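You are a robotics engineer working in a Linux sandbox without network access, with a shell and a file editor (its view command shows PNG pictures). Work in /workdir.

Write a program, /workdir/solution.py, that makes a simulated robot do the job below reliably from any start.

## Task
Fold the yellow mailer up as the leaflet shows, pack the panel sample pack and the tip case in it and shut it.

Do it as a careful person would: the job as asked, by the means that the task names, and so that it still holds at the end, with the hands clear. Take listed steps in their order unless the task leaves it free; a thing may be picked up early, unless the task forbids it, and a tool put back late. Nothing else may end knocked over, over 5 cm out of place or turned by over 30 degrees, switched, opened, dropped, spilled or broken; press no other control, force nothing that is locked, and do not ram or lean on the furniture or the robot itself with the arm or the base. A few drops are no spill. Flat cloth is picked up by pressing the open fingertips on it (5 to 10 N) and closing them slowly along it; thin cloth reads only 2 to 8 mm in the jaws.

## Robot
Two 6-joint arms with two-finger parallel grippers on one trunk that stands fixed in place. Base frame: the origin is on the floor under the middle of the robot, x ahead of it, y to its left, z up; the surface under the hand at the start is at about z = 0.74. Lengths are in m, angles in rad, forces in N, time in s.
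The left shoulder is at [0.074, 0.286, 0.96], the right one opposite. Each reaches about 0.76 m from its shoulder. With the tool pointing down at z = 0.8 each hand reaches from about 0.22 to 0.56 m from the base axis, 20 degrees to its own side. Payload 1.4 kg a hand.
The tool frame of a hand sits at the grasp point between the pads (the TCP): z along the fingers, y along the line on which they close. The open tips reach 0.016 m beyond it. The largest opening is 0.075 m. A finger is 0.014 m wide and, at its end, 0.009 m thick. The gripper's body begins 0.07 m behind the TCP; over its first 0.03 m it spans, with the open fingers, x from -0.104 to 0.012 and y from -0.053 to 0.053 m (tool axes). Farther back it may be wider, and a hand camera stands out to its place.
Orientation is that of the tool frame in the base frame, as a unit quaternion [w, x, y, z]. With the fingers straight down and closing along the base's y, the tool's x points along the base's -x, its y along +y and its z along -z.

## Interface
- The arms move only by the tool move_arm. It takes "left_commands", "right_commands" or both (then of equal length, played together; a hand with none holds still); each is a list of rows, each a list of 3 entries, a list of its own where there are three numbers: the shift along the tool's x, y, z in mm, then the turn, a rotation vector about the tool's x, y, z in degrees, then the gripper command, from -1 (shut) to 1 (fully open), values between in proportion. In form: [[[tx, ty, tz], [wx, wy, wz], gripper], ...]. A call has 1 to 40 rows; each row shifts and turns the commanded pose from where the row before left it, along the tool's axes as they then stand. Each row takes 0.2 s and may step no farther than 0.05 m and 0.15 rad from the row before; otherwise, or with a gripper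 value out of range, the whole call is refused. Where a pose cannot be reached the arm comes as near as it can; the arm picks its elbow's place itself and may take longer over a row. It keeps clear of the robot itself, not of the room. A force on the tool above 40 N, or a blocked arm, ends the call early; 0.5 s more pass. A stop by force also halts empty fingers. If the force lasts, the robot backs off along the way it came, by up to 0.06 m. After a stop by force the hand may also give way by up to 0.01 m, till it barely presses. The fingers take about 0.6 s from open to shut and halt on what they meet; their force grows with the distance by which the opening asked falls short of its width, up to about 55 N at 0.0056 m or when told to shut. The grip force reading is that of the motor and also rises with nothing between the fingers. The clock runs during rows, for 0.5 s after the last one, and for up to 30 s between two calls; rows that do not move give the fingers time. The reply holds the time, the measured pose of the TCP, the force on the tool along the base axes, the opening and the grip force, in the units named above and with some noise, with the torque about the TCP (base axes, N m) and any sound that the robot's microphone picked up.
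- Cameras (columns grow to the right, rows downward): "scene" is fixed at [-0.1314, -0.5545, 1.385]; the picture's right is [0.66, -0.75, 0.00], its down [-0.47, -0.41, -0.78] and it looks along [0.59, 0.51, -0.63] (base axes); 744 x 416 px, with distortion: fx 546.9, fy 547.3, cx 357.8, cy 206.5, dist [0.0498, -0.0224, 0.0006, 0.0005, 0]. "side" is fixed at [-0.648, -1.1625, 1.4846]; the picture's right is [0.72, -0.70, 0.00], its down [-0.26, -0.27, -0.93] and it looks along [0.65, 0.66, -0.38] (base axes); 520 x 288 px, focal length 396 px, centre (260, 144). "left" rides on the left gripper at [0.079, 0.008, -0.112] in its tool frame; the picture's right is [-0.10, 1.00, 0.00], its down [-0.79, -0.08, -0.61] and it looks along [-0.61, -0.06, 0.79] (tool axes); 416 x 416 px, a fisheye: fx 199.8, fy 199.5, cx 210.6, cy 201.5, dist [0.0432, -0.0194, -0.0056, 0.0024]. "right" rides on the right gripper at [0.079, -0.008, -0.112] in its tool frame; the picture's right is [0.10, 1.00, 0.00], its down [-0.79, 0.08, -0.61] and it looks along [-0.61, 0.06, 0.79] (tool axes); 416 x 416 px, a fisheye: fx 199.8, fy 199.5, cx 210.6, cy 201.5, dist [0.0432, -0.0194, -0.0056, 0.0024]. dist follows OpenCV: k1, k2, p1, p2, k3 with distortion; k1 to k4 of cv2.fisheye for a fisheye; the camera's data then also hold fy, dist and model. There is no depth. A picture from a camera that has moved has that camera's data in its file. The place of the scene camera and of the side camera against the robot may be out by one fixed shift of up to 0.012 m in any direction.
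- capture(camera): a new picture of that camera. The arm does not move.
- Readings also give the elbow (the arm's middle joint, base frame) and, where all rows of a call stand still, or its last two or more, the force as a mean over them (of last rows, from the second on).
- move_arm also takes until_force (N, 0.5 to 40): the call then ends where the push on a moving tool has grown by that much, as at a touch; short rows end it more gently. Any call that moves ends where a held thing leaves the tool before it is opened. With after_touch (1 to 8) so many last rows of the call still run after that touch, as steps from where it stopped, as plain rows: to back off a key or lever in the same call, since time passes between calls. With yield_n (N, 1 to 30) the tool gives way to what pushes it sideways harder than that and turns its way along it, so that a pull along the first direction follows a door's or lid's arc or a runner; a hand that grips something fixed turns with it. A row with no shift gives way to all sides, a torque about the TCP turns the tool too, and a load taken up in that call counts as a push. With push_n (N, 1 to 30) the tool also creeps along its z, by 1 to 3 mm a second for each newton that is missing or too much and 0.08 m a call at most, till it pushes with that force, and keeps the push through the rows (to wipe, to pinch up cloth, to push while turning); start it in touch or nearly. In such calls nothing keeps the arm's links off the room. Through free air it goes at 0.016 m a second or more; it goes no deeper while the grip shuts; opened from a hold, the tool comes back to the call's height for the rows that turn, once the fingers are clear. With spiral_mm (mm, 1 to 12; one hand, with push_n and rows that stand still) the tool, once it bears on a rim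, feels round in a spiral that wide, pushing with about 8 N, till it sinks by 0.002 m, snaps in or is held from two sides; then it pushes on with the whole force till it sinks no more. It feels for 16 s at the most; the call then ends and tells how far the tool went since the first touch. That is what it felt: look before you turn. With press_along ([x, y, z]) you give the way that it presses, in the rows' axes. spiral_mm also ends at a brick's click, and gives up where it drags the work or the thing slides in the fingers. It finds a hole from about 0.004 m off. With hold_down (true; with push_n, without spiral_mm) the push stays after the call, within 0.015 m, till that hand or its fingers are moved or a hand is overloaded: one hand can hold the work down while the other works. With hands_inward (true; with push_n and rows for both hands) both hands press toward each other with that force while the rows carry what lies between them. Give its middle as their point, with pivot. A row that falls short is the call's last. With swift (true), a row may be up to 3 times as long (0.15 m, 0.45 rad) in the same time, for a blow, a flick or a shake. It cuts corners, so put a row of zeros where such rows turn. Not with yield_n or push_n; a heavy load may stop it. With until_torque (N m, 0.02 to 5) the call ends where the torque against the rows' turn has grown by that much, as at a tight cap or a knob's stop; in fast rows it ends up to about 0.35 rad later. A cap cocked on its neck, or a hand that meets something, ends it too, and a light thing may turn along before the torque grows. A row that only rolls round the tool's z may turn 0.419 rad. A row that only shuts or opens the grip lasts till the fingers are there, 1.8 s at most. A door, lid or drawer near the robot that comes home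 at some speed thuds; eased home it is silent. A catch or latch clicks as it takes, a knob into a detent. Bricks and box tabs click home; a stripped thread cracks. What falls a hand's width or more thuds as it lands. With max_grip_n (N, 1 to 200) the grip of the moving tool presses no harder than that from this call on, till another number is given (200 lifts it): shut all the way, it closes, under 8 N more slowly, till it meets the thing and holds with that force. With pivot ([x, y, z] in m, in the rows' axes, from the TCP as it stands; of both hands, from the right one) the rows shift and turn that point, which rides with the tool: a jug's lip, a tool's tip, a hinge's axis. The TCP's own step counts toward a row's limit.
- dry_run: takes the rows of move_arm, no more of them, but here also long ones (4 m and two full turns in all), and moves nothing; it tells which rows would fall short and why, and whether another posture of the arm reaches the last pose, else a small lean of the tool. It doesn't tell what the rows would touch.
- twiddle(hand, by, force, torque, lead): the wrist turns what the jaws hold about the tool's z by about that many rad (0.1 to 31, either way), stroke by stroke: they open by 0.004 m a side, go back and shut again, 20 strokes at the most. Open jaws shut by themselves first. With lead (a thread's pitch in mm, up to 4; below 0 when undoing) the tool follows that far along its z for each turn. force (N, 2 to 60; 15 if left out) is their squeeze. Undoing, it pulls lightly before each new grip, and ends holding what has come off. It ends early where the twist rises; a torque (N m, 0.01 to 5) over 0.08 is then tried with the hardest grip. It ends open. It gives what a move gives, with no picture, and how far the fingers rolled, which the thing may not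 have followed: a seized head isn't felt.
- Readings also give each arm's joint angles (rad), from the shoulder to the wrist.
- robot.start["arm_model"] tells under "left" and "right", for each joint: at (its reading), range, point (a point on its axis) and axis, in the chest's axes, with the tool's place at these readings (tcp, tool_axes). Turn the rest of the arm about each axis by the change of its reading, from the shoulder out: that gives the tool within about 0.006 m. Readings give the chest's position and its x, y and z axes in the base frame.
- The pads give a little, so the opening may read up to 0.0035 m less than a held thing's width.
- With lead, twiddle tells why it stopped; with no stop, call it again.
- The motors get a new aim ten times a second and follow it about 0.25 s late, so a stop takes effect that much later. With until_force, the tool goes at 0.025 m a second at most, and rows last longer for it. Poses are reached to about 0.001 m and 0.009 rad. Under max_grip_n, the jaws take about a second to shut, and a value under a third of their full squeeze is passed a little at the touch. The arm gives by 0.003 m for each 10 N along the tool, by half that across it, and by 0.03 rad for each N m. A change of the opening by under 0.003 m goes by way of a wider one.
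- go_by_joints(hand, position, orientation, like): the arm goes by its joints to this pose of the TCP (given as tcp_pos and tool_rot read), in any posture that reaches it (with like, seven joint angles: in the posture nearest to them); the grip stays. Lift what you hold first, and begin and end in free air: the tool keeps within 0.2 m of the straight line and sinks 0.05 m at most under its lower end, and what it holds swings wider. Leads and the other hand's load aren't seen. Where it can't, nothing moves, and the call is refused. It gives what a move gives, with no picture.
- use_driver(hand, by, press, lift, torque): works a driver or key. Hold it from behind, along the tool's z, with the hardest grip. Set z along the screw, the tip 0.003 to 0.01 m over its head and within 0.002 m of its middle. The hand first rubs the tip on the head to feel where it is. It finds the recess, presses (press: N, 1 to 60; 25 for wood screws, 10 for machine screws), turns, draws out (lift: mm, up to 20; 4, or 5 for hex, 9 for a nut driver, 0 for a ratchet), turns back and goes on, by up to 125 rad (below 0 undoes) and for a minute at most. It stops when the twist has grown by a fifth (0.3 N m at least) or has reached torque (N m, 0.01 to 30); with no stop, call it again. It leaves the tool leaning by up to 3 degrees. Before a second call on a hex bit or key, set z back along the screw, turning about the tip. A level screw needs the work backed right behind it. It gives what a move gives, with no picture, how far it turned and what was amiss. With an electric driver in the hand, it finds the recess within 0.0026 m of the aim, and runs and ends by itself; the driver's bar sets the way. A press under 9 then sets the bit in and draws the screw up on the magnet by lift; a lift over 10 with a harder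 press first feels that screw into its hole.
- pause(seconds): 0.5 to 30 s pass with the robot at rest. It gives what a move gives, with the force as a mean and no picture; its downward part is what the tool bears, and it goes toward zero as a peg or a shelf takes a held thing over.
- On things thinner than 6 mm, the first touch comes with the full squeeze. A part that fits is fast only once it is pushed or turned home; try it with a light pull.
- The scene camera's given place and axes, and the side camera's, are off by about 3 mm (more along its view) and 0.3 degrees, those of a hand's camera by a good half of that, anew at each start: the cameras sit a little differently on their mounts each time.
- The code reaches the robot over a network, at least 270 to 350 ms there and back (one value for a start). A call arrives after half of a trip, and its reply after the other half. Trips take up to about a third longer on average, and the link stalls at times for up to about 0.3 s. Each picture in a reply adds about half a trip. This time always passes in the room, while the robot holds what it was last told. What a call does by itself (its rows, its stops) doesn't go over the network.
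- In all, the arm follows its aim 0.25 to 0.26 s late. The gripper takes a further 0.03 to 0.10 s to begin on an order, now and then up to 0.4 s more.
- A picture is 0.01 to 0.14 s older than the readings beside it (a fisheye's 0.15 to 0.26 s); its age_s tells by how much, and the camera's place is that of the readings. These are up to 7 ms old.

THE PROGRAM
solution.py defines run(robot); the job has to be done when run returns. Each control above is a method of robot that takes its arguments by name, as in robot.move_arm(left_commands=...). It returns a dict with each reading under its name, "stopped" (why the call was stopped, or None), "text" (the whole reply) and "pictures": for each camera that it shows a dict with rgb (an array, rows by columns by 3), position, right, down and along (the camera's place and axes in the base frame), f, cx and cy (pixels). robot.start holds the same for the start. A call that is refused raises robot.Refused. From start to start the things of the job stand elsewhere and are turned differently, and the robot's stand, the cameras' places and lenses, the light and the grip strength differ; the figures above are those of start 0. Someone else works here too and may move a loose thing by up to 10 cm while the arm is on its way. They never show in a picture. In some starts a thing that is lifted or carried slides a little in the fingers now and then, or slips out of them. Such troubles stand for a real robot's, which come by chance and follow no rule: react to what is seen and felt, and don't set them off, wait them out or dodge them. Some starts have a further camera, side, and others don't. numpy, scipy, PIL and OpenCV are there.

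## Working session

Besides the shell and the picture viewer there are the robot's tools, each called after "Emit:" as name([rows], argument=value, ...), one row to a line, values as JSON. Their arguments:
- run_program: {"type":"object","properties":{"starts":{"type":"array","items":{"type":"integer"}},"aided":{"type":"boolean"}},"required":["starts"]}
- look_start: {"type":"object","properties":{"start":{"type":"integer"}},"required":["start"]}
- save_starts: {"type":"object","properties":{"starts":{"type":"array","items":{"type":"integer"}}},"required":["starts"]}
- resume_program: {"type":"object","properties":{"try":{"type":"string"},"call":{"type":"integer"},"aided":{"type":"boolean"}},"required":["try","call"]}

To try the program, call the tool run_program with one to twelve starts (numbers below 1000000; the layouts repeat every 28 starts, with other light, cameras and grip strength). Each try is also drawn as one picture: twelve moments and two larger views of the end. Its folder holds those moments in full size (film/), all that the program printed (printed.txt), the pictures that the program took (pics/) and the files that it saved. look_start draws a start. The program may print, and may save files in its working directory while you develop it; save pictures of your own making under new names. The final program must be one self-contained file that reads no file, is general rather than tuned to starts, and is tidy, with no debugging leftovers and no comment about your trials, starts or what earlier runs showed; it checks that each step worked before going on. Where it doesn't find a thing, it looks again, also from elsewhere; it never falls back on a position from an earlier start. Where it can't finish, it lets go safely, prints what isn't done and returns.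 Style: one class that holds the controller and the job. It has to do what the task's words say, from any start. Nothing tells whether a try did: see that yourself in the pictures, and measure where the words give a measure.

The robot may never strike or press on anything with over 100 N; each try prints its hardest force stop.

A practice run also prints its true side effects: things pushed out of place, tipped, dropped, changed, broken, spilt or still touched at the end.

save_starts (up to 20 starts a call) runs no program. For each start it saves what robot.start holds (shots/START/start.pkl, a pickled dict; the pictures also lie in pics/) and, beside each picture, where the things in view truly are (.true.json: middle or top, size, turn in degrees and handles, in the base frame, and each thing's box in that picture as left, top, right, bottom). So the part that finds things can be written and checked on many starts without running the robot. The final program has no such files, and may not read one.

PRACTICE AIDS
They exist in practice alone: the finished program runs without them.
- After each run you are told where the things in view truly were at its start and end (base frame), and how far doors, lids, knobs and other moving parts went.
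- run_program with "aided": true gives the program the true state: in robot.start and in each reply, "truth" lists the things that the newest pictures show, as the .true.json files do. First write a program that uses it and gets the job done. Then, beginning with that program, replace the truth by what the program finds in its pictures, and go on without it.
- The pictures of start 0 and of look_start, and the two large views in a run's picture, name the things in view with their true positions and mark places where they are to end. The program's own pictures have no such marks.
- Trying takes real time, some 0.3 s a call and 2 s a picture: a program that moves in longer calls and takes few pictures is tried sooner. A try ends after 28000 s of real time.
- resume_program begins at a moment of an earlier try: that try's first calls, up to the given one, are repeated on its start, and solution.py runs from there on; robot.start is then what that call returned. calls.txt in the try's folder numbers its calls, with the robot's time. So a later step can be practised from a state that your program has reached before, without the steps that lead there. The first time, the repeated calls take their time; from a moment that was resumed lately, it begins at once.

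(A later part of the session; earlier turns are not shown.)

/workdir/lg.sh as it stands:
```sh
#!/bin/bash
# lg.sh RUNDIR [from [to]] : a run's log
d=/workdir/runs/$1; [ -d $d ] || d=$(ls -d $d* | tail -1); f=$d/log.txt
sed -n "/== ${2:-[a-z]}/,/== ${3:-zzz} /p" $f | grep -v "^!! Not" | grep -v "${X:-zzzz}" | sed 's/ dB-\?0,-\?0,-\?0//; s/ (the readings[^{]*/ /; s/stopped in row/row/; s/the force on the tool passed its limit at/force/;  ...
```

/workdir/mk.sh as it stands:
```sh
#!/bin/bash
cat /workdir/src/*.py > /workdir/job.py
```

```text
truly, parts that move: yellow mailer back wall turns from 90 (shut) to 0 (open) degrees: -0 at the start, -0 to -0 on the way, -0 at the end; yellow mailer right back ear turns from 90 (shut) to 0 (open) degrees: 0 at the start, 0 to 0 on the way, 0 at the end; yellow mailer left front ear turns from 90 (shut) to 0 (open) degrees: -0 at the start, -0 to -0 on the way, 0 at the end; yellow mailer lid turns from 90 (shut) to 0 (open) degrees: -0 at the start, -0 to -0 on the way, -0 at the end; yellow mailer right lid wing turns from 90 (shut) to 0 (open) degrees: 0 at the start, 0 to 0 on the way, 0 at the end; yellow mailer right outer wall turns from 90 (shut) to 0 (open) degrees: -0 at the start, -0 to -0 on the way, 0 at the end; yellow mailer left back ear turns from 90 (shut) to 0 (open) degrees: 0 at the start, 0 to 0 on the way, 0 at the end; yellow mailer right wall top turns from 90 (shut) to 0 (open) degrees: 0 at the start, 0 to 0 on the way, 0 at the end
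While rolling the right wall: the right arm fell short.
While rolling the right wall: the side flap had come down.
The mailer is folded, packed and shut.
 fm:1 rfw:3 fb:0 fbw:1 ffw:1 flbe:1 flfe:1 frbe:1 frfe:1 rrw:4 rlw:1 ptc:1 psp:1 frw:1 ftf:1 flw:1 sl:1

start 73: the program ran to its end; ended at 1352 s after 588 calls; force stops 0; side effects: none; picture: runs/097_start73/film.png
truly, at the start (base frame, m): yellow mailer middle [0.313, -0.295, 0.741], turned -126.0 degrees; panel sample pack middle [0.494, 0.061, 0.749], turned 113.0 degrees; yellow mailer inside top [0.316, -0.297, 0.743], turned -126.0 degrees; tip case middle [0.649, -0.11, 0.748], turned 110.0 degrees; yellow mailer front wall middle [0.245, -0.246, 0.741], turned to 0.0 degrees (shut 90.0, open 0.0); yellow mailer right front ear middle [0.182, -0.335, 0.741], turned to -0.0 degrees (shut 90.0, open 0.0); yellow mailer right outer wall middle [0.243, -0.39, 0.741], turned to -0.0 degrees (shut 90.0, open 0.0); yellow mailer back wall middle [0.38, -0.344, 0.741], turned to -0.0 degrees (shut 90.0, open 0.0); yellow mailer left front ear middle [0.31, -0.159, 0.741], turned to -0.0 degrees (shut 90.0, open 0.0); yellow mailer left outer wall middle [0.382, -0.199, 0.741], turned to -0.0 degrees (shut 90.0, open 0.0); yellow mailer right wall top middle [0.224, -0.417, 0.741], turned to 0.0 degrees (shut 90.0, open 0.0); yellow mailer right back ear middle [0.315, -0.431, 0.741], turned to 0.0 degrees (shut 90.0, open 0.0); yellow mailer left wall top middle [0.401, -0.173, 0.741], turned to 0.0 degrees (shut 90.0, open 0.0); yellow mailer left back ear middle [0.443, -0.255, 0.741], turned to 0.0 degrees (shut 90.0, open 0.0); yellow mailer right inner wall middle [0.205, -0.443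, 0.741], turned to 0.0 degrees (shut 90.0, open 0.0); yellow mailer left inner wall middle [0.42, -0.146, 0.741], turned to 0.0 degrees (shut 90.0, open 0.0)
truly, at the end (base frame, m): yellow mailer middle [0.427, -0.203, 0.741], turned -92.0 degrees; panel sample pack middle [0.415, -0.209, 0.752], turned -98.0 degrees; yellow mailer inside top [0.431, -0.203, 0.743], turned -92.0 degrees; tip case middle [0.464, -0.21, 0.751], turned -92.0 degrees; yellow mailer right wall top middle [0.424, -0.288, 0.801], turned to 85.3 degrees (shut 90.0, open 0.0); yellow mailer right front ear middle [0.391, -0.287, 0.772], turned to 89.4 degrees (shut 90.0, open 0.0); yellow mailer right outer wall middle [0.424, -0.291, 0.771], turned to 89.5 degrees (shut 90.0, open 0.0); yellow mailer right inner wall middle [0.424, -0.284, 0.772], turned to 94.0 degrees (shut 90.0, open 0.0); yellow mailer right lid wing middle [0.429, -0.276, 0.777], turned to 99.1 degrees (shut 90.0, open 0.0); yellow mailer front wall middle [0.37, -0.201, 0.771], turned to 84.6 degrees (shut 90.0, open 0.0); yellow mailer tuck flap middle [0.378, -0.201, 0.77], turned to 83.5 degrees (shut 90.0, open 0.0); yellow mailer lid middle [0.432, -0.203, 0.798], turned to 95.4 degrees (shut 90.0, open 0.0); brake nut middle [0.152, -0.477, 0.747], turned -135.0 degrees; driver card middle [0.226, -0.53, 0.76], turned -130.0 degrees; brake disc middle [0.057, -0.431, 0.744], turned -135.0 degrees; yellow mailer left wall top middle [0.43, -0.117, 0.801], turned to 85.0 degrees (shut 90.0, open 0.0)
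truly, parts that move: yellow mailer front wall turns from 90 (shut) to 0 (open) degrees: 0 at the start, 0 to 0 on the way, 0 at the end; yellow mailer right front ear turns from 90 (shut) to 0 (open) degrees: -0 at the start, -0 to -0 on the way, 0 at the end; yellow mailer right outer wall turns from 90 (shut) to 0 (open) degrees: -0 at the start, -0 to -0 on the way, -0 at the end; yellow mailer back wall turns from 90 (shut) to 0 (open) degrees: -0 at the start, -0 to -0 on the way, -0 at the end; yellow mailer left front ear turns from 90 (shut) to 0 (open) degrees: -0 at the start, -0 to -0 on the way, 0 at the end; yellow mailer left outer wall turns from 90 (shut) to 0 (open) degrees: -0 at the start, -0 to -0 on the way, 0 at the end; yellow mailer right wall top turns from 90 (shut) to 0 (open) degrees: 0 at the start, 0 to 0 on the way, 0 at the end; yellow mailer right back ear turns from 90 (shut) to 0 (open) degrees: 0 at the start, 0 to 0 on the way, 0 at the end
The mailer is folded, packed and shut.
 fm:1 rfw:3 fb:0 fbw:1 ffw:1 flbe:1 flfe:1 frbe:1 frfe:1 rrw:1 rlw:1 ptc:3 psp:1 frw:1 ftf:1 flw:1 sl:1
```

```bash
cd /workdir; cp -r src old/src_097; export W=150; echo 56; ./lg.sh 097_start56 frbe frfe | grep -v "^ *see" | head -14; ./lg.sh 097_start56 frw ftf | head -24; echo 67; ./lg.sh 097_start67 frbe frfe | head -22
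```

```text
56
== frbe call 285 t 736 w 1002
placed w2.4 g55 #292 39,-56,25 ln27,-5 F3,0,1 dB-1,-3,-0 B=74
room ears 6 [495. -82. 742. 226.] #292 dB-1,-3,-0 
!! the upright front is out of the left hand's reach.
== frbe2 call 298 t 772 w 1046
room ears 6 [493. -82. 742. 226.] #298 dB-3,-2,-0 
!! the upright front is out of the left hand's reach.
== frbe3 call 301 t 786 w 1060
upright front w2.3 g55 #307 38,-55,23 ln27,-7 F1,0,3 
placed w2.3 g55 #311 38,-57,23 ln27,-6 F2,0,3 
room ears 3 [459. -44. 742. 235.] #311 
upright front w2.2 g55 #320 -38,-56,24 ln-27,-6 F1,-1,0 
back ear+ w0.0 g38 #326 108,24,28 ln44,-28 F1,2,2 dB-0,-2,-1 tilt4 B=89 F=89 be+=65
back ear+ w0.0 g39 #336 55,32,25 ln44,-25 F4,-1,2 B=81 F=84 be+=148
== frw call 533 t 1317 w 1659
   see#535 watch wrong0.02  lid-1/-12 t+82/91 tuck0/54 
wall w8.4 g55 #540 -86,-8,35 ln0,-33 F-1,3,0 tuck=54
   see#543 watch wrong0.03  lid-1/-12 t+82/91 
placed w8.4 g55 #543 -87,-10,34 ln0,-32 F0,-5,1 
room wing 22 [349. -91. 742. 225.] #543 
   see#545 watch wrong0.10 [(187, 0.102), (182, 0.104)] lid-1/-12 tuck0/54 
wing90 w48.1 g0 #548 77,47,108 ln55,2 F3,0,1 dB-6,1,-0 B=89 lid=-8 w+=-9
pinched w2.9 g9 #552 51,56,110 ln56,2 F1,0,0 dB-6,1,-0 lid=-3 tuck=3 w+=1
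   see#556 watch wrong0.03  t+82/91 tuck0/21 
 end #556 B=91 lid=-10 tuck=21 w+=-7
== frw2 call 556 t 1366 w 1709
room wing 22 [354. -85. 742. 226.] #556 
   see#558 watch wrong0.01  t+82/91 tuck1/21 
wing90 w48.3 g0 #561 86,47,98 ln53,7 F3,0,1 w+=92
pinched w2.8 g9 #565 62,59,98 ln53,4 F6,4,0 dB-15,8,4 lid=-2 w+=135
   see#569 watch  t+82/91 tuck1/30 w+59/76 
 end #569 dB0,3,-1 t-=90 i-=90 tuck=30 w+=76
== frw3 call 569 t 1392 w 1744
   see#572 watch wrong0.01  t+81/91 
placed w8.6 g55 #572 -87,-10,35 ln0,-33 F1,-6,1 dB-3,-1,-1 
room wing 18 [369. -91. 742. 217.] #572 dB-3,-1,-1 
   see#574 watch  tuck1/30 
wing90 w47.6 g0 #577 81,42,102 ln54,-2 F4,-1,0 w+=101
67
== frbe call 235 t 607 w 892
placed w2.6 g53 #241 39,-57,27 ln27,-6 F0,0,2 dB1,-1,-0 tilt2 
room ears 9 [ 489. -103.  740. -131.] #241 dB1,-1,-0 tilt2 
lack 19 #245 
   see#247 watch wrong0.20 [(376, 0.442), (580, 0.196), (164, 1.423)]  [ 15. -27.   1.]
!! the mailer does not look as it should.
  SHORT#248 left  1 is at the shoulder); short by 0.007 m and 0.0 {recover/let_go [-71, -40, 107] bend0.38 own4 room20 arm362}
  SHORT#249 left  1 is at the shoulder); short by 0.012 m and 0.035 {recover/let_go [-73, -42, 108] bend0.42 own7 room19 arm363}
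  SHORT#250 left  1 is at the shoulder); short by 0.021 m and 0.035 {recover/let_go [-74, -45, 109] bend0.40 own6 room17 arm364}
  SHORT#251 left  1 is at the shoulder); short by 0.031 m and 0.017 {recover/let_go [-76, -45, 114] bend0.43 own7 room16 arm362}
== frbe2 call 255 t 663 w 960
upright front w2.2 g53 #260 38,-56,23 ln27,-6 F2,-1,1 
placed w2.2 g53 #263 38,-56,23 ln27,-6 F4,-1,2 
room ears 10 [ 494.  -87.  740. -131.] #263 
lack 12 #267 
   see#269 watch wrong0.21 [(492, 0.294), (576, 0.207), (166, 1.402)]  [ 13.  20. -11.]
!! the mailer does not look as it should.
  SHORT#270 left  1 is at the shoulder); short by 0.014 m and 0.0 {recover/let_go [-117, -47, 111] bend0.37 own4 room7 arm371}
  SHORT#271 left  1 is at the shoulder); short by 0.02 m and 0.0 {recover/let_go [-121, -48, 120] bend0.41 own7 room4 arm370}
  SHORT#272 left  1 is at the shoulder); short by 0.029 m and 0.017 {recover/let_go [-123, -48, 124] bend0.40 own6 room2 arm370}
   see#274 watch wrong0.25 [(80, 0.862), (431, 0.253), (249, 0.668)]  [-33.  32.   1.]
== frbe3 call 277 t 723 w 1027
```

```bash
cd /workdir && ls && wc -l src/* && cat stub.py && cat fin.sh && sed -n 1,200p src/a_head*
```

```text
__pycache__
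bm.py
cal.pkl
cal1.py
cal2.py
cal3.py
cal4.py
cal6.pkl
cal_033_start18.pkl
cal_033_start9.pkl
cam.py
chk.py
d1.py
d2.py
d3.py
d4.py
d5.py
d6.py
d7.py
design.py
dev.py
dg.py
e1.py
e_.py
ed.py
fin.sh
final.py
flat.py
g3.py
geo.py
guard.py
guard2.py
hand.py
handv.py
hx.py
job.py
last.sh
lay.py
leaf.pkl
lg.sh
lib0.py
m1.py
m2.py
m3.py
m4.py
m5.py
m6.py
mask1.py
mk.sh
mock.py
mont.py
mv.py
old
old_close.txt
ov.py
pe.py
pe2.py
pics
prof.sh
q.py
q2.py
q3.py
q4.py
q5.py
q6.py
r1.py
r2.py
r3.py
runs
shots
solution.py
src
src.txt
start0
stub.py
stub2.py
sv.py
t1.py
t2.py
t3.py
t4.py
t5.py
t6.py
t7.py
tmpl.py
tmpl2.py
tt.sh
v
   219 src/a_head.py
   106 src/b_kin.py
    78 src/c_card.py
   290 src/d_cam.py
   220 src/e_move.py
   334 src/e_plan.py
   419 src/f_hold.py
   402 src/f_zfold.py
   203 src/g_pack.py
    76 src/z_tail.py
  2347 total
import sys; sys.path.insert(0,'/workdir')
from hx import *
def run(robot):
    d=Dev(robot); d.hush=('swing106','swing112','swing134','swing140','swing144','swing92','swing55','swing30','swing6','shut','left','pinned','placed','raised','upright','picked','down','wall','astride'); d.go(tries=7,fb=1,sl=3)
#!/bin/bash
# fin.sh : job.py without the notes -> final.py
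cd /workdir; ./mk.sh
python3 - <<'P'
import re
s=open('job.py').read()
s=s.replace('''    def note(self, *what):
        pass

''','')
s=re.sub(r'(?m)^ *self\.note\(.*\n','',s)
s=re.sub(r'(?m)^ *self\.why = .*\n','',s)
open('final.py','w').write(s)
compile(s,'final.py','exec')
P
wc -l final.py
"""Fold a roll-end mailer, pack two items in it and shut it, with two arms.

Lengths are in mm and angles in degrees unless a name says otherwise. The box frame sits
on the table under the middle of the mailer's floor, x to its right, y toward its lid.
The right hand works on the side x > 0 and the left hand on the side x < 0.
"""
import contextlib
import re
from collections import Counter
from functools import partial
from itertools import chain, islice

import cv2
import numpy as np
from scipy import ndimage
from scipy.sparse.csgraph import shortest_path
from scipy.spatial.transform import Rotation

HAND = {-1: "left", 1: "right"}
END = {-1: "-", 1: "+"}
JOINTS = [0, 1, 3, 4, 5, 6]
UP = np.array([0.0, 0.0, 1.0])
TIP = 16.0
CARD = 2.7
TABLE_GUESS = 740.0
# The wall on the left stands at least this far beyond the bench's edge.
WALL_GAP = 20.0
# The robot's beam overhangs the table up to this x, too low for an upright wall to pass under it.
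BEAM = 172.0
# How far the front wall is held outward to get it from under the beam.
LOW = 40.0
MAP_CORNER, MAP_STEP, MAP_SIZE = np.array([0.0, -750.0]), 5.0, (190, 290)
ITEMS = {"tip case": (104, 26, 17), "sample pack": (66, 44, 18)}
# Where the fingertips let each item go, in the box frame, and how far the hand leans forward there.
BERTHS = {"tip case": ((4, 27, 14), 18), "sample pack": ((4, -14, 16), 0)}


def mirrored(half):
    return half + [(-x, y) for x, y in half[::-1]]


# Panels of the flat blank: parent, direction away from the crease, place of the crease
# along that direction, outline. A name that ends in + or - tells the side of the box.
PANELS = {
    "floor": (None, (0, 0), 0, mirrored([(88.2, -54), (88.2, 54)])),
    "front": ("floor", (0, -1), 54, mirrored([(4, -102.5), (9, -106), (11, -112.4), (85, -112.4), (85, -54)])),
    "back": ("floor", (0, 1), 54, mirrored([(85, 54), (85, 113.1)])),
    "lid": ("back", (0, 1), 113.1, mirrored([(77, 113.1), (77, 217.6)])),
    "tuck": ("lid", (0, 1), 217.6,
             mirrored([(72, 217.6), (72, 251), (70.5, 259), (66.2, 265.4), (60, 269.7), (52, 271.2)])),
}
EAR = [(85, 56.8), (131, 57), (134, 60), (134, 96.5), (110, 109.5), (85, 111)]
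for _sign, _end in ((1, "+"), (-1, "-")):
    for _name, _parent, _crease, _outline in (
            ("front ear", "front", 85, [(x, -y) for x, y in EAR]),
            ("back ear", "back", 85, EAR),
            ("outer", "floor", 88.2, [(88.2, -55.3), (147.2, -55.3), (147.2, 55.3), (88.2, 55.3)]),
            ("top", "outer" + _end, 147.2, [(147.2, -51), (154.2, -51), (154.2, 51), (147.2, 51)]),
            ("inner", "top" + _end, 154.2,
             [(154.2, -51), (211, -48), (211, -38), (214, -36), (214, -20), (211, -18),
              (211, 18), (214, 20), (214, 36), (211, 38), (211, 48), (154.2, 51)]),
            ("wing", "lid", 77, [(77, 115.5), (95, 122.5), (105, 131), (115, 143), (126.3, 160),
                                 (126.3, 194.5), (77, 211.8)])):
        PANELS[_name + _end] = (_parent, (_sign, 0), _crease, [(_sign * x, y) for x, y in _outline])
INDEX = {name: i for i, name in enumerate(PANELS)}
CREASE_AXES = np.array([(way[1], -way[0], 0) for _, way, _, _ in PANELS.values()], float)
CREASE_POINTS = np.array([(way[0] * crease, way[1] * crease, CARD / 2) for _, way, crease, _ in PANELS.values()])
# RIDES[i, k] tells whether panel i turns with the crease of panel k.
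RIDES = np.eye(len(PANELS), dtype=bool)
for _name, (_parent, *_) in list(PANELS.items())[1:]:
    RIDES[INDEX[_name]] |= RIDES[INDEX[_parent]]

# The hands' most demanding poses in each step, for work on the side x > 0: the working (1) or
# the other (-1) hand, its fingertips in the box frame, its facing and its lean.
STEPS = {
    "book": [(1, (50, -81, 10), 0, (8, 0)), (1, (50, 143, 80), 0, (8, 12)), (1, (50, 40, 130), 0, (8, -32)),
             (1, (50, -5, 108), 0, (8, -20)), (-1, (-60, 100, 5), 180, (-38, 14)), (-1, (-150, 115, 130), 180, (-30, -8))],
    "front": [(1, (55, -112, 32), 0, (30, 0)), (1, (55, -10, 20), 0, (30, 0)), (-1, (-62, 22, 5), 180, (-30, -8))],
    "ears": [(1, (163, 96, 16), -90, (43, -15)), (1, (160, 20, 28), 0, (43, -20)), (1, (55, 35, 18), 0, (43, -20)),
             (1, (162, -80, 20), 0, (43, -12)), (1, (60, -30, 20), 0, (43, 14)), (-1, (-38, -56, 24), 180, (-27, -6))],
    "roll": [(1, (225, -8, 12), -90, (40, -33)), (1, (64, -8, 76), -90, (35, -33)), (1, (75, -8, 17), -90, (0, -33)),
             (-1, (-85, 22, 30), -90, (0, -44)), (-1, (-87, 42, 49), -90, (0, -21)), (-1, (-87, 24, 125), -90, (0, -21))],
    "pack": [],
    "wing": [(1, (115, 113, 105), 0, (55, 0)), (1, (54, 50, 105), 0, (55, 0)), (1, (115, 113, 165), 0, (55, 0)),
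             (-1, (-85, -8, 35), -90, (0, -33)), (-1, (-85, -35, 77), -90, (0, -33))],
    "last wing": [(1, (115, 113, 105), 0, (66, 0)), (1, (54, 50, 105), 0, (66, 0)), (1, (115, 113, 165), 0, (66, 0)),
                  (-1, (-85, -15, 40), -90, (0, -47)), (-1, (-85, -51, 74), -90, (0, -47))],
    "tuck": [(1, (120, 100, 194), -90, (15, -8)), (1, (0, 100, 194), -90, (15, -8)), (1, (0, 15, 145), -90, (15, -22)),
             (-1, (-64, 62, 111), 180, (-66, 0)), (-1, (-115, 62, 130), 180, (-66, 0)), (-1, (-120, 62, 185), 180, (-62, 0))],
    "shut": [(1, (0, 50, 205), 0, (25, 0)), (1, (0, 30, 150), 0, (25, -35)), (1, (0, -50, 60), 0, (25, -20))],
}

# Layout of the estimated state: per arm, its joints' offsets, sags and gains and the errors
# of its foot and of its camera's mount; the error of the picture in hand; the box's x, y, z
# and yaw; the angle of every crease.
ARM = {-1: slice(0, 30), 1: slice(30, 60)}
SHOT = slice(60, 66)
BOX = slice(66, 70)
FOLD = 70
ARM_SPREAD = ([.01, .015, .015, .035, .03, .04] + [1e-4, .0015, .004, .01, .006, 1e-4] + [.005, .005, .008, .012, .005, .002]
              + [9, 4, 4] + [.012] * 3 + [1.5] * 3 + [.003] * 3)
SHOT_SPREAD = [.6] * 3 + [.004] * 3


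def turn(vector):
    """Rotation matrix of a rotation vector in radians."""
    return cv2.Rodrigues(np.array(vector, float))[0]


def turn_vector(rotation):
    return cv2.Rodrigues(np.array(rotation, float))[0].ravel()


def frame(rotation=np.eye(3), place=(0, 0, 0)):
    pose = np.zeros((4, 4))
    pose[:3, :3], pose[:3, 3], pose[3, 3] = rotation, place, 1
    return pose


def inverse(pose):
    return frame(pose[:3, :3].T, -pose[:3, :3].T @ pose[:3, 3])


def apply(pose, points):
    """Points moved by a pose, or by each of an array of poses."""
    points = np.asarray(points, float)
    if pose.ndim == 2:
        return points @ pose[:3, :3].T + pose[:3, 3]
    if points.ndim == 1:
        return apply(pose, points[None])[..., 0, :]
    moved = pose[..., :3, :].reshape(-1, 4) @ np.vstack([points.T, np.ones(len(points))])
    return moved.reshape(*pose.shape[:-2], 3, len(points)).swapaxes(-1, -2)


def raised(pose, height):
    return frame(place=UP * height) @ pose


def planar(x, y, z, yaw):
    """Level pose, or an array of them."""
    x, y, z, yaw = np.broadcast_arrays(x, y, z, np.radians(yaw))
    cos, sin, zero = np.cos(yaw), np.sin(yaw), np.zeros(yaw.shape)
    entries = [cos, -sin, zero, x, sin, cos, zero, y, zero, zero, zero + 1, z, zero, zero, zero, zero + 1]
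    return np.stack(entries, -1).reshape(*yaw.shape, 4, 4)


def lattice(*axes):
    return np.stack(np.meshgrid(*axes, indexing="ij"), -1)


def blend(a, b, share):
    rotation = a[:3, :3] @ turn(share * turn_vector(a[:3, :3].T @ b[:3, :3]))
    return frame(rotation, a[:3, 3] + share * (b[:3, 3] - a[:3, 3]))


def steps_to(a, b, step):
    """Poses that lead from one pose to another in steps that a row may take."""
    change = inverse(a) @ b
    count = max(1, int(np.ceil(max(np.linalg.norm(change[:3, 3]) / step, np.linalg.norm(turn_vector(change[:3, :3])) / .11))))
    return [blend(a, b, k / count) for k in range(1, count + 1)]


def polar(angle):
    return np.array([np.cos(np.radians(angle)), np.sin(np.radians(angle))])


def wrap(angle):
    return (angle + 180) % 360 - 180


def tool(tip, facing, lean=(0, 0), across=0.0):
    """Pose of a hand that points down, with its fingertips at `tip`.

    `facing` is the heading of the side that carries the camera, `lean` tips the wrist toward
    (x, y) by that many degrees, and `across` moves the point meant along the jaws' line.
    """
    rotation = turn(np.cross(UP, np.radians([*lean, 0]))) @ turn(UP * np.radians(facing)) @ np.diag([1., -1, -1])
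    return frame(rotation, np.asarray(tip, float) - rotation @ (0, across, TIP))


def leaning(angle):
    """A turn about the front wall's crease, outward."""
    crease = frame(place=(0, -54, CARD / 2))
    return crease @ frame(turn((np.radians(angle), 0, 0))) @ inverse(crease)


def heading(pose):
    return np.degrees(np.arctan2(pose[..., 1, 0], pose[..., 0, 0]))


class Mishap(Exception):
    """Raised where a step has gone wrong and is to be begun again."""


class Impasse(Exception):
    """Raised where the job cannot go on without harm."""


class MailerJob:
    def __init__(self, robot):
```

```bash
cd /workdir && cat src/e_plan.py
```

```text
    # ------------------------------------------------------------------ the table and what is on it

    def bare_table(self, shot):
        """Pixels of the even surface that surrounds the flat blank."""
        shade = np.log(cv2.GaussianBlur(shot["rgb"], (0, 0), 1.0) + 8)
        ring = (self.edge_point + 20 * self.edge_normal)[self.edge_cut]
        seeds = self.project(shot, apply(self.view(shot, self.state), ring[self.panel_at(ring) < 0]))
        seeds = seeds[~self.lookup(shot["hidden"] | shot["card"], seeds)]
        if len(seeds) < 30:
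            return np.zeros(shot["card"].shape, bool)
        self.table_colour.setdefault(shot["side"], np.median(self.lookup(shot["rgb"], seeds), 0))
        shade -= np.median(self.lookup(shade, seeds), 0)
        bright = shade.mean(2)
        slope = np.hypot(cv2.Sobel(bright, -1, 1, 0), cv2.Sobel(bright, -1, 0, 1)) / 8
        even = (np.abs(bright) < .4) & (np.abs(shade - bright[..., None]).max(2) < .05) & (slope < .022) & ~shot["hidden"]
        labels = ndimage.label(ndimage.binary_opening(even, np.ones((3, 3))))[0]
        votes = np.bincount(self.lookup(labels * (np.abs(bright) < .15), seeds), minlength=labels.max() + 1)
        votes[0] = 0
        return ndimage.binary_dilation(votes[labels] > .12 * votes.max(), iterations=2)

    def cells(self):
        """The points of the table that a map's cells stand for."""
        return lattice(*(np.arange(size) for size in MAP_SIZE), 0)[:, :, 0].swapaxes(0, 1) * MAP_STEP + (*MAP_CORNER, self.state[BOX][2])

    def map_table(self, shots):
        """Find the table's extent, the walls around it and the clutter on it."""
        cells = self.cells()
        bare, looks = np.zeros((2, *cells.shape[:2]))
        for shot in shots:
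            camera = self.camera(shot)
            steep = camera[2, 3] - cells[..., 2] > .42 * np.linalg.norm(cells - camera[:3, 3], axis=-1)
            pixels = self.project(shot, apply(inverse(camera), cells))
            bare += self.lookup(self.bare_table(shot), pixels) & steep
            looks += ~self.lookup(shot["hidden"], pixels) & steep
        free = bare > .3 * looks
        blank = self.panel_at(apply(inverse(self.box()), cells)) >= 0
        own = ndimage.binary_dilation(blank, iterations=3) | (self.item_room(cells) < 22)
        labels = ndimage.label(ndimage.binary_opening(free | own, iterations=2))[0]
        free &= labels == np.bincount(labels[own]).argmax()
        hull = cv2.convexHull(cv2.findNonZero((ndimage.binary_opening(free, iterations=2) | blank).astype("u1")))
        table = cv2.fillConvexPoly(np.zeros(free.shape, "u1"), hull, 1) > 0
        corners = cv2.approxPolyDP(hull, 3, True)[:, 0] * MAP_STEP + MAP_CORNER
        self.walls = []
        for a, b in zip(corners, np.roll(corners, -1, 0)):
            normal = np.array([b[1] - a[1], a[0] - b[0]]) / np.linalg.norm(b - a)
            normal *= np.sign(normal @ (a - corners.mean(0)))
            if np.linalg.norm(b - a) > 150 and all(normal @ (a - arm["points"][0, :2]) > 60 for arm in self.arms.values()):
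                self.walls.append((normal, normal @ a + WALL_GAP * (normal[1] > .5)))
        signed = lambda mask: (ndimage.distance_transform_edt(mask) - ndimage.distance_transform_edt(~mask)) * MAP_STEP
        shaded = (cells[..., 0] < BEAM + 63) & (np.abs(cells[..., 1]) < 460)
        blocked = ndimage.binary_opening(ndimage.binary_erosion(table, iterations=3) & ~free & ~own & ~shaded, np.ones((2, 2)))
        self.support, self.clutter = signed(table), signed(~self.unbitten(blocked, own))

    @staticmethod
    def unbitten(blocked, own):
        """Large things have straight edges also where the blank lies against or under them."""
        labels, count = ndimage.label(blocked)
        for thing in (labels == label for label in range(1, count + 1)):
            if thing.sum() > 500:
                hull = cv2.fillConvexPoly(np.zeros(thing.shape, "u1"), cv2.convexHull(cv2.findNonZero(thing.astype("u1"))), 1)
                blocked = blocked | (hull > 0) & own & ndimage.binary_dilation(thing, iterations=14)
        return blocked

    def mapped(self, layer, points):
        return self.lookup(layer, (points[..., :2] - MAP_CORNER) / MAP_STEP)

    @staticmethod
    def least(layer, places, points):
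        """The least value of a map under points that ride with a thing, for each of its places (x, y, z, yaw)."""
        shifts, turns = (places[:, :2] - MAP_CORNER) @ (1, 1j), np.exp(1j * np.radians(places[:, 3]))
        spots = np.outer(turns.astype("c8"), (points[:, :2] @ (1, 1j) / MAP_STEP).astype("c8"))
        spots += shifts[:, None] / MAP_STEP
        spots = spots.view("f4").reshape(*spots.shape, 2)
        return cv2.remap(layer.astype("f4"), spots, None, cv2.INTER_LINEAR, borderMode=cv2.BORDER_REPLICATE).min(1)

    def room(self, points):
        """Free space round points: to the walls, and to clutter, which is taken to be the higher the larger it is."""
        gap = self.mapped(self.clutter, points)
        gap = np.maximum(gap, points[..., 2] - self.state[BOX][2] - 50 + 2 * np.minimum(gap, 0))
        for normal, offset in self.walls:
            gap = np.minimum(gap, offset - points[..., 0] * normal[0] - points[..., 1] * normal[1])
        return gap

    def beam_room(self, places, points=((-112, -54), (112, -54))):
        """How far points of the box, by default the ends of its upright front wall, stay from the robot's beam."""
        return self.least(self.cells()[..., 0] - BEAM, places, np.array(points))

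    def item_room(self, points, skip=None):
        gap = np.full(points.shape[:-1], 300.0)
        for name, pose in self.items.items():
            if name != skip and name not in self.packed:
                beyond = np.abs(apply(inverse(pose), points)) - np.array(self.sizes[name]) * (.5, .5, 1)
                gap = np.minimum(gap, np.linalg.norm(np.maximum(beyond, 0), axis=-1) + np.minimum(beyond[..., :2].max(-1), 0))
        return gap

    def margins(self, side, poses):
        """How far (about mm) each pose is from the arm's limits and the robot's own body, and how far from the room."""
        angles, elbow, wrist = self.linkage(side, poses)
        joints, (low, high) = self.postures(side, poses, angles), self.arms[side]["range"].T
        own = np.array(2 * np.degrees(np.minimum(np.minimum(joints - low, high - joints).min(-1) - .05, (angles[..., 2] - .3) / 2)))
        near, parts, room = own > -14 - 1e3 * (own.size < 100), self.hand_parts(side, 50), own.copy()
        points = np.vstack([parts[1][4:], parts[3][4:]] + [(part + part[np.arange(8) ^ 4])[:4] / 2 for part in parts[4:]] + parts[4:])
        points, elbow, wrist, foot = apply(poses[near], points), elbow[near], wrist[near], self.arms[side]["points"][0]
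        x, y, z = np.moveaxis(points, -1, 0)
        beam = np.maximum.reduce([x - 175, np.abs(y) - 470, z - 857])
        body = np.minimum(beam, np.maximum(np.sqrt((x - foot[0]) ** 2 + (y - foot[1]) ** 2) - 70, z - 1080)).min(-1)
        mast = np.linalg.norm(np.linspace(elbow[:, :2], wrist[:, :2], 7), axis=-1).min(0) - 130
        own[near] = np.minimum.reduce([own[near], body, mast, 3 * (z.min(-1) - self.state[BOX][2] - 8)])
        room[near] = np.minimum(self.room(points).min(-1) - 12, np.minimum(self.room(wrist), self.room(elbow)) - 70)
        return own, room

    def ease(self, side, poses):
        """The smaller of the margins of each pose."""
        if poses.size > 16 * 2000:
            parts = np.array_split(poses.reshape(-1, 4, 4), poses.size // 16 // 2000 + 1)
            return np.concatenate([self.ease(side, part) for part in parts]).reshape(poses.shape[:-2])
        return np.minimum(*self.margins(side, poses))[()]

    def footprint(self, every=4):
        frames = self.panel_frames(self.state)
        return np.vstack([self.folded(frames, self.edge_owner[::every], self.edge_point[::every]),
                          self.folded(frames, self.face_owner[::every], self.face_point[::every])])

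    def hand_room(self, side, poses, opening, *skip):
        """Least distance from a hand at each of the poses to the card, the items and the other hand."""
        parts, other = self.hand_parts(-side, self.opening[-side]), self.true_pose(-side)
        cloud = [apply(other, np.vstack(parts + [part.mean(0) for part in parts])), apply(self.box(), self.footprint(1))]
        if "mailer" in skip:
            cloud, other = [cloud[0] + 1e3], self.perch(-side)
        block = lattice(np.linspace(-.5, .5, 7), (-.5, 0, .5), (.3, 1)).reshape(-1, 3)
        held = self.holding.get(side, (None,))[0]
        cloud += [apply(pose, block * self.sizes[name]) for name, pose in self.items.items() if name not in (*skip, held)]
        x, y, z = np.moveaxis((np.vstack(cloud) - poses[..., None, :3, 3]) @ poses[..., :3, :3], -1, 0)
        up = np.clip((TIP - z) / 84, 0, 1)
        gaps = [np.maximum.reduce([low - x, x - high, np.abs(y) - half, back - z, z - ahead]) for low, high, half, back, ahead in (
            (-7 - 78 * up, 7 + 5 * up, opening / 2 + 9 + 14 * up, -68, TIP), (-104, 12, 53, -100, -68),
            (-76, -12, 32, -290, -100), (-20, 96, 22, -138, -105), *[(-56, 56, 24, -15, 35)] * (held in ITEMS))]
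        return np.minimum(np.minimum.reduce(gaps).min(-1), self.arm_room(side, poses, other))

    def arm_room(self, side, poses, others):
        """Least distance between the arms, taken as rows of balls, with one hand at each of the poses and the other at others."""
        def balls(side, poses):
            _, elbow, wrist = self.linkage(side, poses)
            knuckle = wrist - 60 * poses[..., :3, 2]
            hand = apply(poses, [(-44, 0, -175), (-44, 0, -125), (70, 0, -120), *lattice((-82, -10), (-31, 31), -88).reshape(-1, 3)])
            upper = np.linspace(self.arms[side]["points"][1], elbow, 4, endpoint=False, axis=-2)
            return np.concatenate([upper, np.linspace(elbow, knuckle, 6, axis=-2), wrist[..., None, :], hand], -2)

        radii = np.array([48] * 11 + [42, 42, 30] + [29] * 4)
        return (np.linalg.norm(balls(side, poses)[..., None, :] - balls(-side, others)[..., None, :, :], axis=-1) - radii - radii[:, None]).min((-1, -2))

    @staticmethod
    def step_poses(step, side):
        return [(side * hand, tool((side * x, y, z), 90 + side * (facing - 90), (side * lean[0], lean[1])))
                for hand, (x, y, z), facing, lean in STEPS[step]]

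    def step_points(self, step, side, every=4):
        """Points of the box frame that the card and the fingertips need in a step."""
        tips = [apply(pose, (0, 0, TIP)) for _, pose in self.step_poses(step, side)]
        return np.vstack([self.footprint(every)] + tips + [lattice((-214, 214), (110, 165), 20).reshape(-1, 3)] * (step == "book"))

    def fitness(self, step, side, places, load=None):
        """How much room a step has with the box at each of the places (x, y, z, yaw), and what that costs.

        A load is the name of an item to be packed and the grip by which it is taken.
        """
        boxes, cells, points = planar(*places.T), self.cells(), self.step_points(step, side)
        floor = lattice((-75, 75), (-40, 85 if step == "book" else 45), 0).reshape(-1, 3)
        room = np.minimum.reduce([self.least(self.room(cells), places, points) - 6, self.least(self.support, places, floor) + 8,
                                  self.beam_room(places, points) + 12])
        if load:
            pose = self.items[load[0]] @ load[1]
            arm = np.vstack([apply(pose, np.vstack(self.hand_parts(side, 60))), np.linspace(*self.linkage(side, pose)[1:], 12)])
            room = np.minimum.reduce([room, self.least(self.distances(arm), places, points).clip(0, 90) / 2 - 20,
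                                      self.berths(side, *load, boxes)[1].max(0)])
        if step in ("pack", "tuck"):
            room = np.minimum(room, np.max([self.grip_room(hand, ("wall", hand, 1), boxes) for hand in HAND], 0) - 12)
        for hand, pose in self.step_poses(step, side):
            hopeful = room > (-40 if len(places) > 1 else -1e3)
            room[hopeful] = np.minimum(room[hopeful], self.ease(hand, boxes[hopeful] @ pose) - min(6 * self.tried["short"], 12))
            room[~hopeful] -= 15
        crowding = np.clip(20 - self.least(self.item_room(cells), places, points), 0, 22)
        setbacks = sum(np.hypot(np.linalg.norm(places[:, :2] - place[:2], axis=1), 2 * wrap(places[:, 3] - place[3])) < 25
                       for place in self.setbacks[1:])
        return room, 3 * np.maximum(22 - room, 0) + 25 * np.maximum(6 - room, 0) + 3 * crowding + 45 * setbacks

    def better_side(self, step):
        """The hand that has more room for a step, with the box at its best place."""
        places = lattice(np.arange(260, 440, 15), np.arange(-260, 200, 20), self.state[BOX][2], np.arange(-150, -25, 10)).reshape(-1, 4)
        return max(HAND, key=lambda side: min(self.fitness(step, side, places)[0].max(), 15) + side)

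    def route(self, side, grip, judge):
        """The cheapest way to slide the box by a grip to a place for which `judge` gives a low cost: its cost and its places."""
        def tolls(places):
            ease = self.ease(side, planar(*places.T) @ hold)
            toll = 2 + np.maximum(8 - ease, 0) - self.least(-hazard, places, points)
            for clearance in (partial(self.least, room, points=points), partial(self.beam_room, points=tall)):
                toll += 30 * np.maximum(min(clearance(start[None])[0], 3 + 8 * self.tried["blocked"]) - 2 - clearance(places), 0)
            return toll + 1e4 * (ease < lowest)

        def ends(places):
            return judge(places) + 25 * np.maximum(4 - self.ease(side, raised(planar(*places.T) @ hold @ frame(place=(0, 0, -55)), 25)), 0)

        start, hold, cells, points = self.state[BOX], self.grip_poses(*grip)[-1], self.cells(), self.footprint()
        tall = np.vstack([points[points[:, 2] > 48], lattice((-112, 112), -54 * (grip[0] == "front"), 0).reshape(-1, 3) * (grip[0] != "low front")])
        room, lowest = self.room(cells), min(2, self.ease(side, self.box() @ hold) - .1)
        hazard = 1.5 * np.maximum(14 - room, 0) + .3 * np.maximum(12 - self.item_room(cells), 0) + .1 * np.maximum(120 - cells[..., 0], 0)
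        axes = [np.arange(start[0] % 15 + 210, 520, 15), np.arange(start[1] % 20 - 440, 240, 20), start[3] % 10 + np.arange(-270, 90, 10)]
        places = lattice(axes[0], axes[1], start[2], axes[2])[:, :, 0]
        node = np.unravel_index(np.linalg.norm(np.concatenate([places[..., :2] - start[:2], wrap(places[..., 3:] - start[3])], -1), axis=-1).argmin(), places.shape[:3])
        open_ = self.ease(side, planar(*np.moveaxis(places, -1, 0)) @ hold) >= lowest
        open_[node] = True
        toll, end = np.full((2, *open_.shape), np.inf)
        toll[open_], end[open_] = tolls(places[open_]), ends(places[open_])
        total = end
        for _ in range(50):
            total = np.minimum(end, ndimage.minimum_filter(total + toll, 3, mode=("nearest", "nearest", "wrap")))
        way, cost = [], total[node]
        while total[node] < end[node] and len(way) < 50:
            around = (node + lattice(*[(0, -1, 1)] * 3).reshape(-1, 3)) % open_.shape
            around = around[np.abs(around - node)[:, :2].max(1) < 2]
            node = tuple(around[(total + toll)[tuple(around.T)].argmin()])
            way.append(places[node])
        nearby = places[node] + lattice(np.arange(-12, 13, 4), np.arange(-15, 16, 5), 0, np.arange(-6, 7, 3)).reshape(-1, 4)
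        gains = end[node] + toll[node] * bool(way) - ends(nearby) - tolls(nearby)
        return (cost - gains.max(), way[:-1] + [nearby[gains.argmax()]]) if gains.max() > 0 else (cost, way)

    # ------------------------------------------------------------------ finding things

    def item_colours(self, shot, name, light):
        """In more or less light: pixels of an item's case, likeness to its white label (-1 to 1), and a tint that rises by 2 into the case."""
        red, green, blue = (shot["rgb"] / self.table_colour[shot["side"]]).transpose(2, 0, 1)
        reddish = (red > 1.4 * green + .05) & (green - blue < .3 * (red - blue))
        bright = np.maximum(red, green)
        case, tint = (bright < .75 * light ** .7) & ~reddish, -5 * np.log(bright + .05) * (red < 1.4 * blue + .1)
        if name == "tip case":
            case, tint = reddish, 2.0 * reddish
        return case & ~shot["hidden"], np.clip((blue / light - 1.15) / .35, -1, 1) * ~shot["hidden"], tint

    def find_item(self, shot, name, near=None):
        """Score, pose and size of an item that lies on the table (near a pose, if given): by its label, or else by its outline."""
        camera, table, (length, width, height) = self.camera(shot), self.state[BOX][2], ITEMS[name]
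        sample = lambda image, poses, points: self.lookup(image, 4 * self.project(shot, apply(poses, points)) + 1.5)
        facing = lambda poses, points, normals: (apply(poses, points) * (normals @ np.swapaxes(poses[:, :3, :3], 1, 2))).sum(-1) < 0
        along = np.linspace(-.8, .8, 7)
        rim = np.vstack([lattice(along, (-1, 1), 0).reshape(-1, 3), lattice((-1, 1), along[::2], 0).reshape(-1, 3)])
        edges = np.vstack([rim + UP, rim - UP, lattice((-1, 1), (-1, 1), 0).reshape(-1, 3)])

        def by_label(size, places):
            poses, outward = inverse(camera) @ planar(*places.T), np.trunc(rim)
            border, flanks = (rim * (.425, .35, 0) + UP) * size, (rim + UP) * size / 2
            crisp = sum(sample(fine[1], poses, border - gap * outward) - sample(fine[1], poses, border + gap * outward) for gap in (1.5, 3.5))
            masked = sample(fine[2], poses, border) * (near is not None)
            seen = facing(poses, flanks, outward) * (1 - masked)
            return (.2 * (crisp * (1 - masked)).mean(1) / (1 - .65 * masked.mean(1))
                    + .2 * (sample(fine[0], poses, flanks) * seen).sum(1) / np.maximum(seen.sum(1), 1))

        def by_outline(size, places):
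            poses, points, outward = inverse(camera) @ planar(*places.T), (edges + UP) * size / 2, np.trunc(edges)
            one = np.eye(3)[np.abs(outward).argmax(1)] * outward
            contour = facing(poses, points, one) ^ facing(poses, points, outward - one)
            within = points - 1.8 * outward
            steps = sum(np.clip(sample(fine[3], poses, within) - sample(fine[3], poses, points + gap * outward), -2, 2) for gap in (2, 5))
            return .2 * (steps * contour * (sample(fine[0], poses, within) > 0)).sum(1) / contour.sum(1)

        cells = lattice(np.arange(150, 900, 7), np.arange(-600, 600, 7), table).reshape(-1, 3)
        cells = cells[(self.mapped(self.support, cells) > -20) & (camera[2, 3] - table > .35 * np.linalg.norm(cells - camera[:3, 3], axis=1))]
        if near is not None:
            cells = cells[np.linalg.norm(cells - near[:3, 3], axis=1) < 150]
        cells, found = cells[self.mapped(self.clutter, cells) > -30], []
        for score, size, light in ([(by_label, (length, width, height), light) for light in (1, .72, .52)]
                                   + [(by_outline, size, 1) for size in ((length, width, height), (length, height, width))]):
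            if any(best > (.62 if score is by_label else .5) for best, _, _, how in found if how is by_label):
                break
            case, white, tint = self.item_colours(shot, name, light)
            fine = [cv2.resize(image.astype("f4"), None, fx=4, fy=4) for image in (2 * case - 1, white, shot["hidden"], tint)]
            if score is by_label:
                likely = ndimage.binary_dilation(case, iterations=30) & (cv2.blur(white, (3, 3)) > 0) & (cv2.blur(white, (61, 61)) < .6)
                likely |= ndimage.binary_dilation(likely, iterations=10) & shot["hidden"] & (near is not None)
            else:
                likely = ndimage.binary_dilation(ndimage.binary_opening(case, np.ones((3, 3))), iterations=3)
            middles = cells[self.lookup(likely, self.project(shot, apply(inverse(camera), cells + UP * height)))]
            if len(middles):
                places = (np.c_[middles, 0 * middles[:, 0]][:, None] + lattice(0, 0, 0, np.arange(0, 180, 12)).reshape(-1, 4)).reshape(-1, 4)
                place, best = self.refine(partial(score, size), places, np.array([7.0, 7, 0, 12]))
                found.append((best, planar(*place), size, score))
        return max((sight[:3] for sight in found if sight[0] > .5), key=lambda sight: sight[0], default=None)

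    @staticmethod
    def viewpoints():
        return [(side, tool((x, y, 985), facing, lean)) for side, x, y, facing, lean in (
            (-1, 310, 70, 130, (-3, 4)), (-1, 335, 10, 205, (-8, 3)), (-1, 390, -70, 165, (-17, 14)),
            (1, 380, -310, 165, (-5, 1)), (1, 335, -240, 205, (-5, -2)), (1, 310, -180, 130, (-3, 4)))]

    def survey(self):
        """Look over the table from high up, find the blank, and map what is around it."""
        shots = []
        for side, pose in self.viewpoints():
            self.park(-side)
            self.travel(side, pose, 75)
            shots.append(self.snap(side))
        self.forget()
        found = [self.search(shot, 340, 180) for shot in shots]
        order = np.argsort([-score for _, score in found])
        if found[order[0]][1] < .3:
            raise Mishap("the mailer is not in sight")
        self.state = found[order[0]][0]
        for index in order:
            self.fit(shots[index], self.search(shots[index], 75, 10)[0])
        self.map_table(shots)
        return shots, next(shot for shot, (_, score) in zip(shots, found) if score > .7 * found[order[0]][1])

    def note_items(self, shots, least=.5):
        for name in set(ITEMS) - set(self.items) - self.packed:
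            places = [None] + [self.box()] * bool(self.locked) + [frame(place=self.last_seen[name]) for name in {name} & set(self.last_seen)]
            found = [sight for sight in (self.find_item(shot, name, near) for shot in shots for near in places) if sight and sight[0] > least]
            if found:
                _, self.items[name], self.sizes[name] = max(found, key=lambda sight: sight[0])

    def calibrate(self):
        """Look at the blank from many sides and heights, to learn how each arm truly stands."""
        shots = []
        for side in (1, -1):
            self.park(-side)
            for swing, lean, height, aside in ((0, (0, 0), 160, 0), (-80, (0, 0), 110, 0), (80, (0, 0), 110, 0), (70, (0, 25), 80, 40),
                                               (0, (25, 0), 80, 40), (-70, (0, -25), 80, -40), (-90, (35, 0), 70, 0)):
                pose, room = self.vantage(side, height, [swing], lean, aside)
                if room > 10:
                    with contextlib.suppress(Mishap):
                        self.travel(side, pose)
                    shots.append(self.snap(side))
                    self.fit(shots[-1], self.search(shots[-1], 25, 0)[0])
        return shots
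```

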